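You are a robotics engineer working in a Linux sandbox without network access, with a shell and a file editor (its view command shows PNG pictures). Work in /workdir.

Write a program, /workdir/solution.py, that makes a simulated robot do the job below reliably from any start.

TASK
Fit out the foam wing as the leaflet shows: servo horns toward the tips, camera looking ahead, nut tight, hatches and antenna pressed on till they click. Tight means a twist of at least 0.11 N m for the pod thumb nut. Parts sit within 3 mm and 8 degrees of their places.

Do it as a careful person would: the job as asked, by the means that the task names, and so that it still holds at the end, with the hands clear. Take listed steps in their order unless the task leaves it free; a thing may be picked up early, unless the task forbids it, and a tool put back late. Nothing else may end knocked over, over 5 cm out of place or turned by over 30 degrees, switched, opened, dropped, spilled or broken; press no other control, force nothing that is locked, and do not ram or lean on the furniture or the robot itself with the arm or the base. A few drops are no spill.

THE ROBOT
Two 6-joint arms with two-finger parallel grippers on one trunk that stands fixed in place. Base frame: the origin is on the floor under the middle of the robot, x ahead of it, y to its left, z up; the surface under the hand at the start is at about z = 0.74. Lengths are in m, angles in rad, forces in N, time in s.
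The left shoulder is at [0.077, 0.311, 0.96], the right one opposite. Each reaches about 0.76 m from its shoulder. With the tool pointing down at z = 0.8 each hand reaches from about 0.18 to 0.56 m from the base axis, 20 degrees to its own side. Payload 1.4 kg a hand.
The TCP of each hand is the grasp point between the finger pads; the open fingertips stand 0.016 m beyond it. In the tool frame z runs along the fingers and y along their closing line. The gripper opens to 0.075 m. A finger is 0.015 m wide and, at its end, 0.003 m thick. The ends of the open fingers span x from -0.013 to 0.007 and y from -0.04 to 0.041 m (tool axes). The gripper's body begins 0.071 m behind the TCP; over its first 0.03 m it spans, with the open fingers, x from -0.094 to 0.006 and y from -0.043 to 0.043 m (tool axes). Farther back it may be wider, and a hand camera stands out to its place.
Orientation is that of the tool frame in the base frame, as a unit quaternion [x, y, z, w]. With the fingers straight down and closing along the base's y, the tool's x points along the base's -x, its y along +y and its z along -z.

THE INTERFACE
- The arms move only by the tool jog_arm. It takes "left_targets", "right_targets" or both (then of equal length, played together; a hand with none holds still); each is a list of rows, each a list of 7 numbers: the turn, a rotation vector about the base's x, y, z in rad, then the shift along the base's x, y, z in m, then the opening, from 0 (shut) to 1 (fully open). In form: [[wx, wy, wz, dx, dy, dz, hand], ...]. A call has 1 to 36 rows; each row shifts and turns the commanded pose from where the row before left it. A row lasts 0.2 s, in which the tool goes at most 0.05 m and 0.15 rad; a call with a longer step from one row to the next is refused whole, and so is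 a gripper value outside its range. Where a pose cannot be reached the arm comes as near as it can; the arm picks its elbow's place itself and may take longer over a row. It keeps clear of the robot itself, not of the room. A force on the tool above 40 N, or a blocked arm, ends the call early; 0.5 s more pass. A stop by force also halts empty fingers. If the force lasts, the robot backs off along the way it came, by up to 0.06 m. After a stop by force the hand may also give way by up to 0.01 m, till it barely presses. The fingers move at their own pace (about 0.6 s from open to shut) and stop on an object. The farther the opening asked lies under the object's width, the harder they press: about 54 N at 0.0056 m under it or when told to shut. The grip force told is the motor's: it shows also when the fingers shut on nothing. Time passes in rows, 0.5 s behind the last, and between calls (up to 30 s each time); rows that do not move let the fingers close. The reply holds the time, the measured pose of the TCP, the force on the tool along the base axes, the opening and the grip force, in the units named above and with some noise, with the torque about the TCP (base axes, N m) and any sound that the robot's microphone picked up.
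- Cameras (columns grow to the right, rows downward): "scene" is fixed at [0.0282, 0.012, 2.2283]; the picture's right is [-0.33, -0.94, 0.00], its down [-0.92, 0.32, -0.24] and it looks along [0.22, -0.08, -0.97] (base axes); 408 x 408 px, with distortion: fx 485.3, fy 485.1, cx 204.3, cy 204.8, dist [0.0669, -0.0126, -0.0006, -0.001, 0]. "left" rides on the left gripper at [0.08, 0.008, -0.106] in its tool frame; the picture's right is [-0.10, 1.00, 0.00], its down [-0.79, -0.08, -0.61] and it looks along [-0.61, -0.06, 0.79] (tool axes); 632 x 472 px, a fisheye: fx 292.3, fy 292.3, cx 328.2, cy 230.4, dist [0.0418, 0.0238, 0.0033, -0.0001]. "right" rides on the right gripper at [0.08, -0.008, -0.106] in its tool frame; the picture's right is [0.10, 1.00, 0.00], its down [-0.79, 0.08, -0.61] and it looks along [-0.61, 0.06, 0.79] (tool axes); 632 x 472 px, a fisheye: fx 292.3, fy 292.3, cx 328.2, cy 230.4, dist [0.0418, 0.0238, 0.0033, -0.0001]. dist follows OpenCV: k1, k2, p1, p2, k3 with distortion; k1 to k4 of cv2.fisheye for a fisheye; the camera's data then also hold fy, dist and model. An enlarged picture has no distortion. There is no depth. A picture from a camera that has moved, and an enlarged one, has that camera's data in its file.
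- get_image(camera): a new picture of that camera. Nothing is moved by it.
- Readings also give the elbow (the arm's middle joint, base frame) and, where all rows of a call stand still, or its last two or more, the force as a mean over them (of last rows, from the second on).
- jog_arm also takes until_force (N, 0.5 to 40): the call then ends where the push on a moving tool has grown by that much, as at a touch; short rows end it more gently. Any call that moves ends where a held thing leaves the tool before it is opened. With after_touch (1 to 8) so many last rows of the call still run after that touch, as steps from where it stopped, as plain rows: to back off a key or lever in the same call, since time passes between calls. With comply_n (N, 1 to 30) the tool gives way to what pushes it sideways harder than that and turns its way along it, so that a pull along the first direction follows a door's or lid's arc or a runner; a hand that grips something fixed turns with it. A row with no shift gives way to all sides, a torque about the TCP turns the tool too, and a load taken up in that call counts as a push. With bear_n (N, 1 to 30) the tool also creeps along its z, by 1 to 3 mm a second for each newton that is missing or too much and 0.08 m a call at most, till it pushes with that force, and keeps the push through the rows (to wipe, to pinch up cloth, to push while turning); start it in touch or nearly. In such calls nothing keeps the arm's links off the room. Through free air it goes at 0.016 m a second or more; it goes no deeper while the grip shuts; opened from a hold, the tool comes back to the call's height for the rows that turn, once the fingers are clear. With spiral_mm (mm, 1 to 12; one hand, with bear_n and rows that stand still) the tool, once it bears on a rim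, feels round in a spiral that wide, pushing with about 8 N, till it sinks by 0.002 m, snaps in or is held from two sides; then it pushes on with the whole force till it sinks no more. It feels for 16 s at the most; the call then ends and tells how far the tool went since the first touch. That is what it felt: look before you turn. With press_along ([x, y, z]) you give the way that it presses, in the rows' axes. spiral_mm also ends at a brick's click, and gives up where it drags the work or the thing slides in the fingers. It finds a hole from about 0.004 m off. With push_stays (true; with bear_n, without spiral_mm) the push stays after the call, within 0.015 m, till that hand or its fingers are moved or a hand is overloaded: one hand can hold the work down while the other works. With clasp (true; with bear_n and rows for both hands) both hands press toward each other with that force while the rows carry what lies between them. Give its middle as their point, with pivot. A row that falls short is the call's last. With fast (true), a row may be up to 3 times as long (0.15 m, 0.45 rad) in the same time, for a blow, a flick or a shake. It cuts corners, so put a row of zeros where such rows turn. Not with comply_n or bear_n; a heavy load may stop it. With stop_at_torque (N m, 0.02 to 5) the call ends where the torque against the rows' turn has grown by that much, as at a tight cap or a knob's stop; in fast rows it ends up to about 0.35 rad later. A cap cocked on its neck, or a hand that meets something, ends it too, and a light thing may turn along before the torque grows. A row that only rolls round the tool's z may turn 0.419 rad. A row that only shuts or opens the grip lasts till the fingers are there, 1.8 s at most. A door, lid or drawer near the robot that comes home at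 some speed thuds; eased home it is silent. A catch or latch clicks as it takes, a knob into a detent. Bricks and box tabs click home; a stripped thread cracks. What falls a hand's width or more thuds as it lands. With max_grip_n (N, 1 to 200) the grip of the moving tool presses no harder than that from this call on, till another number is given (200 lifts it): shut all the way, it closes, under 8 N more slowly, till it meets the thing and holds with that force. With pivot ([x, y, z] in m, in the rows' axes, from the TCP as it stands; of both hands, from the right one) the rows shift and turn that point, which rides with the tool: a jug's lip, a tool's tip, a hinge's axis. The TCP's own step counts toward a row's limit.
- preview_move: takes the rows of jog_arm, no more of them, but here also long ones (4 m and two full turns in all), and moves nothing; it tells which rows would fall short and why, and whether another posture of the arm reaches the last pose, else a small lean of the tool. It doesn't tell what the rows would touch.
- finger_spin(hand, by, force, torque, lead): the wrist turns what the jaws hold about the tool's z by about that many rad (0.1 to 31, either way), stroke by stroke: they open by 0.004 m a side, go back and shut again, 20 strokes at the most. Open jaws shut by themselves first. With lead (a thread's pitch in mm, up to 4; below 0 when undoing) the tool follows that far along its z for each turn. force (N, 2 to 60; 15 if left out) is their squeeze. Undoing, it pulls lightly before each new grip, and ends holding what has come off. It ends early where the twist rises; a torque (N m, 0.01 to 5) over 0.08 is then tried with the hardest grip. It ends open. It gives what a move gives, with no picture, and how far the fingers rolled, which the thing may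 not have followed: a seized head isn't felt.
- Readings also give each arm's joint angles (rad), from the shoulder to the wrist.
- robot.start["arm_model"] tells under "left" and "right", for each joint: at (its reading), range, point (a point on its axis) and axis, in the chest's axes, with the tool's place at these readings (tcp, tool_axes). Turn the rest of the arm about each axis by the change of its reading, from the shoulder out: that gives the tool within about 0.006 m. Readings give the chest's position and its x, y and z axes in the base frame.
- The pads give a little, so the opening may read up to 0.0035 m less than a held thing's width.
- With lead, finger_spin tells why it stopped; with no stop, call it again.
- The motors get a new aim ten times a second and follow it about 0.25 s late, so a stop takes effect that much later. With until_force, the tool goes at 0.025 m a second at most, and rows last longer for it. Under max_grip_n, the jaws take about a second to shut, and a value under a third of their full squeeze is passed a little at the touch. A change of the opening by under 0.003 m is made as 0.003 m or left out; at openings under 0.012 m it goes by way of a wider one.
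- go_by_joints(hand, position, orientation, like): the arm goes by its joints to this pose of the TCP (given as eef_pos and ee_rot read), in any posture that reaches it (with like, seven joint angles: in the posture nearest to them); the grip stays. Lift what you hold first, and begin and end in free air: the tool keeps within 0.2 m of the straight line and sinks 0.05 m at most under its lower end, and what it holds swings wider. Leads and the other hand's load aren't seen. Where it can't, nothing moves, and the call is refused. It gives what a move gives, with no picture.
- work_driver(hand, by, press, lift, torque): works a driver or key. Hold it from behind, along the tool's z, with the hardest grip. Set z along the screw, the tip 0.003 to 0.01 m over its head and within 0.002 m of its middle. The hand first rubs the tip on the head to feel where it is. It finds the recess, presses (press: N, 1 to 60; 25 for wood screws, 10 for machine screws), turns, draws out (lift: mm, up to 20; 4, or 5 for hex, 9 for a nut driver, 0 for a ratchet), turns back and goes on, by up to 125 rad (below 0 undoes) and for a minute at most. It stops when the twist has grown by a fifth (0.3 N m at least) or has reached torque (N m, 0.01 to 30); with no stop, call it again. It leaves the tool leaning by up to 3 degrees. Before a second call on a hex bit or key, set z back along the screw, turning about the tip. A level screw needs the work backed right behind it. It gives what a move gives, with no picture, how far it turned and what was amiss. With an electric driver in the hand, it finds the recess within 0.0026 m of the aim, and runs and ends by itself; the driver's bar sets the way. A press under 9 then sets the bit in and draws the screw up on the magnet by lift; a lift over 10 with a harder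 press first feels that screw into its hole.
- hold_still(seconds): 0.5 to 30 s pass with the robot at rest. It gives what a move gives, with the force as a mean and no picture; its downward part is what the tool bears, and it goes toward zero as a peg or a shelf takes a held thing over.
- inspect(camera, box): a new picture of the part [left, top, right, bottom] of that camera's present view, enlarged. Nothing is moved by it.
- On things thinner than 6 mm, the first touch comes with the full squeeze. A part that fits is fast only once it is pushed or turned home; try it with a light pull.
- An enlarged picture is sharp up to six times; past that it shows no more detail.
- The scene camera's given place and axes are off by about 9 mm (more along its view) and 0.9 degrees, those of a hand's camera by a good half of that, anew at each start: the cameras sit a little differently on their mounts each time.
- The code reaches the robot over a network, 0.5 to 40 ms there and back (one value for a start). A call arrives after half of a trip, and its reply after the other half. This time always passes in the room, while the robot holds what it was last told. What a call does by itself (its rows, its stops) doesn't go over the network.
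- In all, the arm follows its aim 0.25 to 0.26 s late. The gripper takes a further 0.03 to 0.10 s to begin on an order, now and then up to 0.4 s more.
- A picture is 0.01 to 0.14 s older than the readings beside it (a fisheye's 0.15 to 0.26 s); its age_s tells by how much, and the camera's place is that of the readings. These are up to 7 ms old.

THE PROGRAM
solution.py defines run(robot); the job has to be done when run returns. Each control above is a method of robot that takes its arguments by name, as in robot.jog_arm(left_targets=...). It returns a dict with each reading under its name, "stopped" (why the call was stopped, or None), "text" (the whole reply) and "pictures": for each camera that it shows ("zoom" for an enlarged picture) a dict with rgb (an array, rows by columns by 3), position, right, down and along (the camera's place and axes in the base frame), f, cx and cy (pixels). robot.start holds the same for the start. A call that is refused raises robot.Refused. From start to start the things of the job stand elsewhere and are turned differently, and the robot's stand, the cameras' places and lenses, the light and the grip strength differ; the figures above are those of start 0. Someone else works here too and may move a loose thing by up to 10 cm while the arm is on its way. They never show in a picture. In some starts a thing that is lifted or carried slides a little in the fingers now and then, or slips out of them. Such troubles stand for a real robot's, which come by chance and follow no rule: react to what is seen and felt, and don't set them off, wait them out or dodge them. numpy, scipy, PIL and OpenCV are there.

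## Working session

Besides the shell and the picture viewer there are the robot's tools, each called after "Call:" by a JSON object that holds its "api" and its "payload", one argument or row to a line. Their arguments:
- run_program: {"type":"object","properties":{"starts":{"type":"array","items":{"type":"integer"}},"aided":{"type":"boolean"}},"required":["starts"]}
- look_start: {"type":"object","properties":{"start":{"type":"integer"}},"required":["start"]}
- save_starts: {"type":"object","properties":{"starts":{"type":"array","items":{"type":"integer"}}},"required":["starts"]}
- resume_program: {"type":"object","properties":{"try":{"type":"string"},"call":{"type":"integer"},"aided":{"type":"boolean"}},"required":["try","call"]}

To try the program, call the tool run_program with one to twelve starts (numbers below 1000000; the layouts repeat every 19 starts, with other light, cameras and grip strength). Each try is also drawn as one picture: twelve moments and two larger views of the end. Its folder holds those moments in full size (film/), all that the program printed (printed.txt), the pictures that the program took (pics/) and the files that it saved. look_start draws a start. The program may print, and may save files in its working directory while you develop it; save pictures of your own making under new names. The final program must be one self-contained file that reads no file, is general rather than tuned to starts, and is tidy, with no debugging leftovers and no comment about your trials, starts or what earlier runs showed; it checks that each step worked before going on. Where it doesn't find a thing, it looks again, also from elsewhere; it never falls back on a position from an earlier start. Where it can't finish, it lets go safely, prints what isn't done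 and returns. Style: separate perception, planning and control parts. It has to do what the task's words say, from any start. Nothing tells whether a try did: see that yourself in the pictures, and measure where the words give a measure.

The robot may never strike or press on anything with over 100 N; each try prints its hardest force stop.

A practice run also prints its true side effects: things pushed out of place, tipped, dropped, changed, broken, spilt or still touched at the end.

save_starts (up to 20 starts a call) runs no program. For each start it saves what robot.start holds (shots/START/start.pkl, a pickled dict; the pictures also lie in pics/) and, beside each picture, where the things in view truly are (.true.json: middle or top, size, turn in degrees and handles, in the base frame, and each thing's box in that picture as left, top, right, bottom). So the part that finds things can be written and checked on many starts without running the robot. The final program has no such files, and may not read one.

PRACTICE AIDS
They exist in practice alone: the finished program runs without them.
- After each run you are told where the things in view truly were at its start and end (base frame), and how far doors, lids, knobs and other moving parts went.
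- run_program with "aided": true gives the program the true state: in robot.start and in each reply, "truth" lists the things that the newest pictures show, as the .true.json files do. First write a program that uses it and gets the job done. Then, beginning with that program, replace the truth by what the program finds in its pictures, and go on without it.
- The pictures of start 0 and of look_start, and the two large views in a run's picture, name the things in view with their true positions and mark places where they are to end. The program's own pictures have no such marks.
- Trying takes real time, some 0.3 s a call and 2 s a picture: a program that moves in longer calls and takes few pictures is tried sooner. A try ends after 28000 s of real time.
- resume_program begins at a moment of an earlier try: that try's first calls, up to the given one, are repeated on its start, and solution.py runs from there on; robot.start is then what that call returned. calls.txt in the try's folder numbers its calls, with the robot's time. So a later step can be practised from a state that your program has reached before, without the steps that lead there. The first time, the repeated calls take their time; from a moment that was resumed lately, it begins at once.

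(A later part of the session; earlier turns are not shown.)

View /workdir/v/a.png

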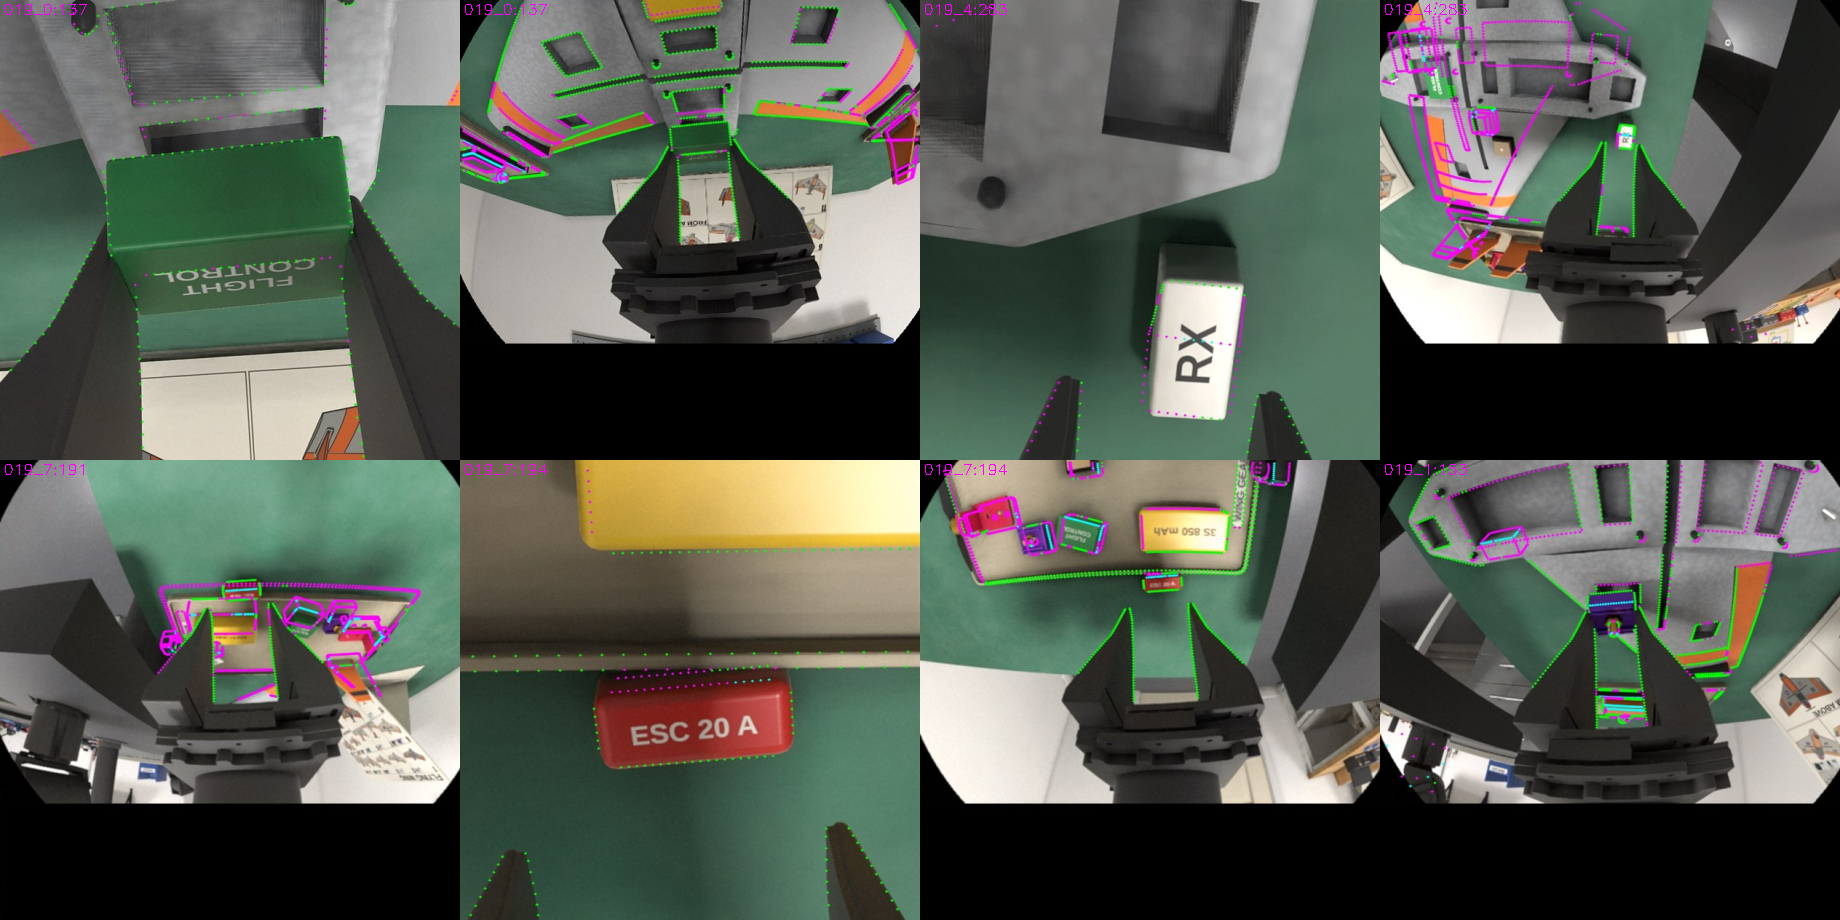

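```bash
cd /workdir; source env.sh; cat env.sh; wc src/*.py; ls
```

```text
export OMP_NUM_THREADS=1 OPENBLAS_NUM_THREADS=1 MALLOC_TRIM_THRESHOLD_=1000000000 MALLOC_MMAP_THRESHOLD_=1000000000 PYTHONPATH=/workdir/lib:/workdir:$PYTHONPATH
cd /workdir
L () 
{ 
    awk -F'[][ ]' -v a=$2 -v b=$3 '$2>=a && $2<=b' runs/$1/log.txt | grep -E "${4:-.}" | sed -e 's/-> ([^)]*)//' | cut -c1-${5:-190}
}
   101    311   2598 src/a_base.py
   160   1008   8592 src/b_shapes.py
   344   2556  18645 src/c_catalogue.py
   204   1378  11096 src/d_fit.py
   266   1768  14215 src/e_search.py
   130    815   6800 src/f_calibration.py
   309   2027  16712 src/g_scene.py
   159   1085   8601 src/h_arm.py
   336   2302  19548 src/i_plan.py
   158    711   7363 src/j_arm.py
   298   1541  14269 src/k_job.py
  2465  15502 128439 total
__pycache__
brief.sh
build.py
ed.py
env.sh
exp1.py
fingercal.pkl
h.txt
kin0.pkl
kin1.pkl
lib
mont.py
partcal0.pkl
partcal1.pkl
partcal2.pkl
partcal3.pkl
partcal4.pkl
pics
runs
shots
show.py
show2.py
solution.py
src
start0
t1.py
t2.py
t3.py
t4.py
t5.py
t6.py
t7.py
t8.py
v
wing_sfm.pkl
wing_sfm2.pkl
wing_sfm3.pkl
wing_sfm4.pkl
wingcal.pkl
```

```bash
cd /workdir; cat src/k_job.py src/j_arm.py
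```

```text
# ======================================================================================
# Control: the job
# ======================================================================================


MOST_STRAIN = 4.5
FEELERS = [(0, 0), (0, 0), (0.7, 0), (-0.7, 0), (0, 0.7), (0, -0.7), (0, 0)]


def focus_on(kind, frame, border=12):
    return apply(frame, kind.shape.middle), kind.shape.extent + border


class Job:
    def __init__(self, rig):
        self.rig, self.arms, self.scene, self.planner = rig, rig.arms, rig.scene, rig.planner
        self.done = []      # the seats that are finished

    # ---- finding things

    def survey(self):
        """Calibrates both hands and finds the wing, the leaflet, the trays and the parts."""
        self.arms["right"].park()
        for arm in self.arms.values():
            arm.other.park()
            self.calibrate(arm)
            self.survey_tray(arm)

    def calibrate(self, arm):
        scene, calibration, hand = self.scene, self.rig.calibration, arm.hand
        for y, swing in ((60, 10), (-60, 25), (160, -10), (160, 35)):
            arm.travel(shift(290, SIDE[hand] * y, 960) @ turn(Z, -SIDE[hand] * swing * DEG) @ DOWNWARD)
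            shots = arm.shoot((apply(arm.tool, (-10, 0, 0)), 55))
            calibration.mounts[hand], support = fit_mount([Picture(shot) for shot in shots], scene.nominal_mounts[hand], round(arm.width))
            view = scene.observe(hand, shots, arm.width, [])
            if support > 0.5 and (scene.wing_seen or scene.find_anew(view, "wing")):
                scene.balance[hand] = foam_balance(view, scene.wing)
                if scene.leaflet is None:
                    scene.leaflet, _ = search_leaflet(view, scene.wing)
                return
        raise Trouble(f"the {hand} camera does not find the wing")

    def survey_tray(self, arm):
        scene, name, used = self.scene, TRAYS[arm.hand].name, []
        centre = apply(scene.wing, (0, SIDE[arm.hand] * 340, 0))
        for _ in range(3):
            view = arm.look_at(centre, 310, [(centre + 75 * way * X, 110) for way in (-1, 1)], used)
            used.append(unit(centre - view.camera[:3, 3]))
            if name in self.rig.calibration.known or scene.find_anew(view, name, SIDE[arm.hand]):
                centre = self.rig.calibration.place(name)[:3, 3]
                parts = [part for part in scene.parts if part.kind.tray == arm.hand]
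                scene.search(view, parts, centre)
                if all(part.score > LIKELY for part in parts):
                    return

    def look_around(self, point, distance, radius, used):
        """A new view of a point, by the hand that has it best in reach."""
        arm = min(self.arms.values(), key=lambda arm: np.linalg.norm(point - self.rig.calibration.kinematics[arm.hand].base))
        arm.other.park()
        view = arm.look_at(point, distance, [(point, radius)], used)
        if view is None:
            raise Trouble("there is no place to look from")
        used.append(unit(point - view.camera[:3, 3]))
        return view

    def find(self, part):
        """Looks for a part: near where it was last, then over its tray, then over the whole table."""
        scene, tray = self.scene, self.rig.calibration.place(TRAYS[part.kind.tray].name)[:3, 3]
        places = [(np.r_[part.lost_at[:2], TABLE], 230)] * 2 if part.lost_at is not None else []
        places += [(tray, 290)] * 2 + [(apply(scene.wing, (x, y, 0)), 300) for x in (-40, 130) for y in (130, -130, 380, -380)]
        used = []
        for number, (point, distance) in enumerate(places):
            used = used if number and np.allclose(point, places[number - 1][0]) else []
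            scene.search(self.look_around(point, distance, 0.45 * distance, used), [part], point)
            if part.score > (SURE if number < 2 else LIKELY):
                return
        if not part.lies:
            raise Trouble(f"the {part.name} is not to be found")

    def find_lettering(self, part):
        """Looks at a part from other sides until it is known which way up it lies."""
        used = [-Z]
        for _ in range(4):
            if not part.oriented:
                point, radius = focus_on(part.kind, self.scene.where(part))
                self.scene.locate(self.look_around(point, 170, radius, used), part)
        part.oriented = True

    def find_wing(self):
        used = []
        for _ in range(3):
            view = self.look_around(self.scene.wing[:3, 3], 340, 150, used)
            if self.scene.wing_seen or self.scene.find_anew(view, "wing"):
                return
        raise Trouble("the wing is not to be found")

    # ---- taking a part

    def choose(self, seat):
        """The part for a seat and its next carry."""
        parts = [part for part in self.scene.parts if part.name == seat.kind and part.seat not in self.done]
        for part in parts:
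            if not any(other.lies for other in parts):
                self.find(part)
        plans = []
        for part in sorted((part for part in parts if part.lies), key=lambda part: part.seat is None):
            if all(carry.cost > 2 for carry, _ in plans):
                plans.append((self.planner.plan(part, seat), part))
        carry, part = min(plans, key=lambda pair: pair[0].cost)
        if not carry.take:
            raise Trouble(f"there is no way to bring the {seat.kind} to its place")
        return part, carry

    def approach(self, part, hold):
        """Looks at a part from close by.  Gives the hold as it is to be, or None if it needs a new plan."""
        arm, scene = self.arms[hold.hand], self.scene
        arm.other.park()
        arm.opening = hold.opening
        arm.travel(shift(*35 * way_out(hold.tool)) @ hold.tool @ shift(0, 0, -20))
        view = arm.look(focus_on(part.kind, hold.frame, 20))
        if not (scene.check_seat(view, part) if part.seat else scene.locate(view, part)):
            scene.lose(part, hold.frame[:3, 3])
            scene.search(view, [part], part.lost_at)
            return None
        scene.review(view, part)
        if not part.oriented:
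            self.find_lettering(part)
            return None
        return self.planner.still_fits(part, hold)

    def take(self, part, hold):
        arm, tool = self.arms[hold.hand], hold.tool
        for height, stride in ((16, 20), (6, 6), (0, 4)):
            arm.move(shift(*height * way_out(tool)) @ tool, stride=stride)
        arm.settle(tool, 1.2, 3)
        if gap(arm.tool, tool)[0] > 4:
            raise Trouble(f"the fingers did not get around the {part.name}")
        arm.set_opening(0)
        if not -4 < arm.width - hold.width < 2:
            part.score = 0.0
            raise Trouble(f"the fingers did not close on the {part.name}")
        planned = inv(hold.symmetry @ hold.grasp)
        part.taken_from = None if part.seat else hold.frame
        part.bearer = hold.hand
        part.frame = part.gripped = slipped(planned, slip_between(planned, inv(arm.tool) @ hold.frame))
        part.seat, part.score, arm.grip_width = None, 0.75, hold.width
        arm.rise(45)

    # ---- leaving a part

    def look_at_load(self, arm, part):
        return arm.look(focus_on(part.kind, arm.tool @ part.frame))

    def let_go(self, arm, part, hold):
        self.scene.lay(part, hold.frame @ hold.symmetry)
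        arm.set_opening(hold.opening)
        arm.rise(45, way_out(arm.tool))

    def set_down(self, part, frame=None):
        """Sets a held part down on the table, in the given pose if it can be."""
        arm = self.arms[part.bearer]
        hold = None if frame is None else self.planner.leaving(part, arm.grip_width, frame, self.planner.obstacles())[1]
        for _ in range(3):
            hold = hold or self.planner.put_aside(part, arm.grip_width)
            if hold is None:
                raise Trouble(f"there is no way to set the {part.name} down")
            arm.travel(shift(0, 0, 30) @ hold.tool)
            self.look_at_load(arm, part)
            if hold := self.planner.leaving(part, arm.grip_width, hold.frame, self.planner.obstacles())[1]:
                arm.move(shift(0, 0, 10) @ hold.tool, stride=10)
                arm.move(shift(0, 0, 2) @ hold.tool, stride=4)
                arm.move(shift(0, 0, -1.5) @ hold.tool, stride=2)
                self.let_go(arm, part, hold)
                return
        raise Trouble(f"the {part.name} keeps slipping")

    def hold_for(self, part, seat):
        arm = self.arms[part.bearer]
        _, hold = self.planner.leaving(part, arm.grip_width, self.scene.wing @ seat.frame, self.planner.obstacles(), seat)
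        if hold is None:
            raise Trouble(f"the {part.name} cannot be put in as it is held")
        return hold

    def misfit(self, arm, part, seat):
        """How a held part lies relative to its seat, as a step in the wing's axes."""
        frame = inv(self.scene.wing) @ arm.tool @ part.frame
        home = seat.frame @ nearest_symmetry(part.kind, seat.frame, frame)
        foot = np.r_[0, 0, 0 if frame[2, 2] > 0 else part.kind.shape.high[2]]
        return np.r_[apply(frame, foot) - apply(home, foot), rotvec(frame @ inv(home))]

    def steer(self, arm, part, seat, aim, lean=(0, 0, 0), rows=2):
        """Moves a held part toward a point (x, y, z) off its seat, leaning by a rotation vector."""
        misfit, wing = self.misfit(arm, part, seat), pose(rotation=self.scene.wing[:3, :3])
        righting = (lean - misfit[3:]) * (np.abs(lean - misfit[3:]) * part.kind.shape.extent > 0.25)
        foot = apply(self.scene.wing @ shift(*misfit[:3]) @ seat.frame, (0, 0, 0))
        goal = shift(*foot) @ wing @ from_step(np.r_[aim - misfit[:3], righting]) @ inv(wing) @ shift(*-foot) @ arm.tool
        arm.move(goal, stride=max(gap(goal, arm.tool)[0] / (rows - 0.1), 0.1))
        return self.misfit(arm, part, seat)

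    def corner_first(self, arm, part, seat, corner, depth, lead=2.0, touch=0.5, past=3.0, sink=3.0):
        """Lowers a held part with one corner into its seat, pushes that corner home and rights the part."""
        lean = np.r_[-corner[1] * seat.dip[1], corner[0] * seat.dip[0], 0]
        lead = corner * np.where(np.array(seat.dip) * (seat.fit == "slot") > 0, 2 * lead, lead)
        self.steer(arm, part, seat, np.r_[-lead, seat.rim + 9], lean, 4)
        self.look_at_load(arm, part)
        self.steer(arm, part, seat, np.r_[-lead, seat.rim + 3], lean, 3)
        self.steer(arm, part, seat, np.r_[-lead, seat.rim - touch], lean)
        at = self.steer(arm, part, seat, np.r_[corner * past, seat.rim - sink], lean, 4)
        at = self.steer(arm, part, seat, np.r_[at[:2], depth - 1], rows=4)
        if at[2] > depth + 1:
            at = self.steer(arm, part, seat, np.r_[at[:2] - corner, depth - 1])
        self.rig.calibration.loosen("wing", 1.5, 0.4)
        return at[2]

    def insert(self, part, seat):
        """Brings a held part into its seat until it is caught there, and lets it go."""
        arm, scene = self.arms[part.bearer], self.scene
        hold = self.hold_for(part, seat)
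        arm.travel(shift(0, 0, seat.rim + 25 - hold.short) @ hold.tool)
        view = self.look_at_load(arm, part)
        if not (scene.wing_seen or scene.find_anew(view, "wing")):
            raise Trouble("the wing is not where it was")
        for attempt in range(4):
            hold = self.hold_for(part, seat)
            corner = np.array(seat.corner) * (1, (-1) ** attempt)
            if self.corner_first(arm, part, seat, corner, max(hold.short - 3, 0)) < seat.caught - 1.5:
                self.hand_over(arm, part, seat, hold)
                return
            arm.rise(20)
        raise Trouble(f"the {part.name} does not go in")

    def hand_over(self, arm, part, seat, hold):
        self.let_go(arm, part, hold)
        part.bearer, part.frame, part.seat = "wing", seat.frame @ hold.symmetry, seat
        self.rig.calibration.loosen("wing", 1, 0.3)

    def watch_from_side(self, arm, part):
        """Has the other hand's camera measure how a thin part is held."""
        tool, used = arm.tool, []
        point, radius = focus_on(part.kind, tool @ part.frame)
        across = tool[:3, 1] * np.sign(tool[:3, 1] @ (point - self.rig.calibration.kinematics[arm.other.hand].base))
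        for _ in range(2):
            view = arm.other.look_at(point, 280, [(point, radius)], used, unit(across - 0.6 * Z))
            if view is None or self.scene.wing_seen and self.scene.watch_load(view, part, arm.tool):
                break
            used.append(unit(point - view.camera[:3, 3]))
        arm.other.park()

    def secure(self, part, seat):
        arm = min(self.arms.values(), key=lambda arm: gap(arm.tool, self.scene.where(part))[0])
        return self.scene.check_seat(arm.look(focus_on(part.kind, self.scene.where(part))), part)

    # ---- the order of work

    def advance(self, seat):
        """Takes the work on a seat one carry further; tells whether the seat is finished."""
        part, carry = self.choose(seat)
        if hold := self.approach(part, carry.take):
            self.take(part, hold)
            if carry.seat is None:
                self.set_down(part, carry.leave.frame)
            else:
                self.insert(part, carry.seat)
        if part.seat is seat:
            self.secure(part, seat)
        return part.seat is seat

    def recover(self):
        """Frees both hands and lifts them clear."""
        for arm in self.arms.values():
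            part = self.scene.load(arm.hand)
            if not part and arm.tool[2, 3] < TABLE + 70:
                arm.set_opening(max(arm.opening, arm.width + 8))
            if arm.tool[2, 3] < TABLE + 70:
                arm.rise(50)
            if part:
                self.set_down(part)

    def fit(self, seat):
        for _ in range(8):
            try:
                self.recover()
                if self.advance(seat):
                    self.done.append(seat)
                    return True
            except Trouble as trouble:
                self.note(f"{seat.name}: {trouble}")
        return False

    def note(self, text):
        print(text)


def run(robot):
    job = Job(Rig(robot))
    job.survey()
    for seat in SEATS:
        job.fit(seat)
# ======================================================================================
# Control: the arms and their cameras
# ======================================================================================


class Trouble(Exception):
    """A step did not work as planned."""


class Rig:
    """The robot, with what is known of it and of the scene."""

    def __init__(self, robot):
        self.robot, self.reply = robot, robot.start
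        chest = np.array(robot.start["chest position"])
        kinematics = {hand: Kinematics(robot.start["arm_model"][hand], chest) for hand in HANDS}
        mounts = {hand: inv(tool_pose(robot.start, hand)) @ camera_pose(robot.start["pictures"][hand]) for hand in HANDS}
        self.calibration = Calibration(kinematics, dict(mounts), ["wing"] + [tray.name for tray in TRAYS.values()])
        self.scene = Scene(self.calibration, mounts)
        self.planner = Planner(self.scene)
        self.arms = {hand: Arm(self, hand, Picture(robot.start["pictures"][hand])) for hand in HANDS}

    def call(self, control, **arguments):
        try:
            reply = getattr(self.robot, control)(**arguments)
        except self.robot.Refused as refusal:
            raise Trouble(f"{control} was refused: {refusal}") from refusal
        if "left_eef_pos" in reply:
            self.reply = reply
        return reply


class Arm:
    """One arm.  Poses are true ones; the calibration turns them into what the motors read."""
    ROW_SHIFT, ROW_TURN, MOST_ROWS = 45.0, 0.14, 36

    def __init__(self, rig, hand, lens):
        self.rig, self.hand, self.lens = rig, hand, lens
        self.opening = FULL_OPENING     # as last asked for
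        self.grip_width = 0.0           # of what the fingers hold

    @property
    def other(self):
        return next(arm for arm in self.rig.arms.values() if arm is not self)

    @property
    def read(self):
        return tool_pose(self.rig.reply, self.hand)

    @property
    def tool(self):
        return self.rig.calibration.tool(self.hand, self.read)

    @property
    def width(self):
        return 1000 * self.rig.reply[f"{self.hand}_gripper_width"]

    @property
    def force(self):
        return np.array(self.rig.reply[f"{self.hand}_contact_force"])

    def as_obstacles(self):
        part = self.rig.scene.load(self.hand)
        load = [(part.kind.shape, self.tool @ part.frame)] if part else []
        return arm_obstacles(self.rig.calibration.kinematics[self.hand], self.tool, self.width) + load

    def jog(self, steps, **options):
        """Sends steps (shift, rotation vector) as rows; tells why they were stopped, if they were."""
        rows = [[*map(float, step[3:]), *(float(value) / 1000 for value in step[:3]), self.opening / FULL_OPENING] for step in steps]
        for first in range(0, len(rows), self.MOST_ROWS):
            reply = self.rig.call("jog_arm", **{f"{self.hand}_targets": rows[first:first + self.MOST_ROWS]}, **options)
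            self.mind_load()
            if reply["stopped"]:
                return reply["stopped"]
        return None

    def mind_load(self):
        part = self.rig.scene.load(self.hand)
        if part and self.width < max(0.4 * self.grip_width, self.grip_width - 12):
            self.rig.scene.lose(part, self.tool[:3, 3])
            raise Trouble(f"the {part.name} slipped out of the fingers")

    def steps_through(self, tools, stride=ROW_SHIFT):
        """Even steps from where the arm is through a list of poses."""
        reads = np.array([self.read, *self.rig.calibration.reading(self.hand, np.array(tools))])
        turns = Rotation.from_matrix(reads[:, :3, :3])
        effort = np.maximum(np.linalg.norm(np.diff(reads[:, :3, 3], axis=0), axis=1) / stride,
                            (turns[1:] * turns[:-1].inv()).magnitude() / self.ROW_TURN)
        along = np.r_[0, np.cumsum(effort + 1e-6)]
        marks = np.linspace(0, along[-1], math.ceil(along[-1]) + 1)
        places, turns = np.c_[[np.interp(marks, along, column) for column in reads[:, :3, 3].T]].T, Slerp(along, turns)(marks)
        return np.c_[np.diff(places, axis=0), (turns[1:] * turns[:-1].inv()).as_rotvec()]

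    def move(self, *tools, stride=ROW_SHIFT, **options):
        return self.jog(self.steps_through(tools, stride), **options)

    def settle(self, tool, tolerance, tries=3):
        """Corrects the arm's place until the fingertips are within a tolerance of where they should be."""
        for _ in range(tries):
            distance, angle = gap(self.tool @ shift(0, 0, TIP), tool @ shift(0, 0, TIP))
            if distance < tolerance and angle < 0.02 * tolerance:
                break
            self.move(tool)

    def route(self, goal):
        return self.rig.planner.route(self.hand, self.tool, goal, max(self.width, self.opening), self.other.as_obstacles())

    def travel(self, goal):
        """Goes to a pose by a route that is clear of everything."""
        if max(gap(self.tool, goal) * np.array([1, 100])) < 4:
            return
        route = self.route(goal)
        if route is None:
            raise Trouble(f"there is no free way for the {self.hand} arm")
        stopped = self.move(*route)
        if stopped or max(gap(self.tool, goal) * np.array([1, 100])) > 25:
            raise Trouble(f"the {self.hand} arm did not arrive: {stopped or 'it fell short'}")

    def park(self):
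        if gap(self.tool, goal := self.rig.planner.parking(self.hand))[0] > 20:
            self.travel(goal)

    def set_opening(self, opening, **options):
        self.opening = float(np.clip(opening, 0, FULL_OPENING))
        self.jog([np.zeros(6)], **options)

    def shoot(self, *focuses):
        """A picture, and an enlarged one of each (point, radius)."""
        time.sleep(0.35)        # pictures are older than the readings
        shots = [self.rig.call("get_image", camera=self.hand)["pictures"][self.hand]]
        back = inv(self.rig.calibration.camera(self.hand, self.read))
        for point, radius in focuses:
            local = apply(back, point)
            if self.lens.holds(local):
                half = int(np.clip(radius / self.lens.pixel_size(local), 53, 200))
                centre = np.clip(self.lens.project(local), half, self.lens.size - half).astype(int)
                box = [*(centre - half).tolist(), *(centre + half).tolist()]
                shots.insert(0, self.rig.call("inspect", camera=self.hand, box=box)["pictures"]["zoom"])
        return shots

    def look(self, *focuses):
        return self.rig.scene.observe(self.hand, self.shoot(*focuses), self.width, self.other.as_obstacles())

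    def look_at(self, point, distance, focuses, used=(), along=-Z):
        """Goes to where the camera sees a point well and looks; gives None if there is no such place."""
        others = self.other.as_obstacles()
        choices = [self.rig.planner.viewpoint(self.hand, point, distance * farther, others, used, along) + (farther,)
                   for farther in (1, 1.25, 1.6, 2)]
        for _, tool, _ in sorted(choices, key=lambda choice: choice[0] + 2.5 * choice[2]):
            if tool is not None and self.route(tool) is not None:
                self.travel(tool)
                return self.look(*focuses)
        return None

    def rise(self, height, way=Z):
        self.move(shift(*height * way) @ self.tool, stride=15)
```

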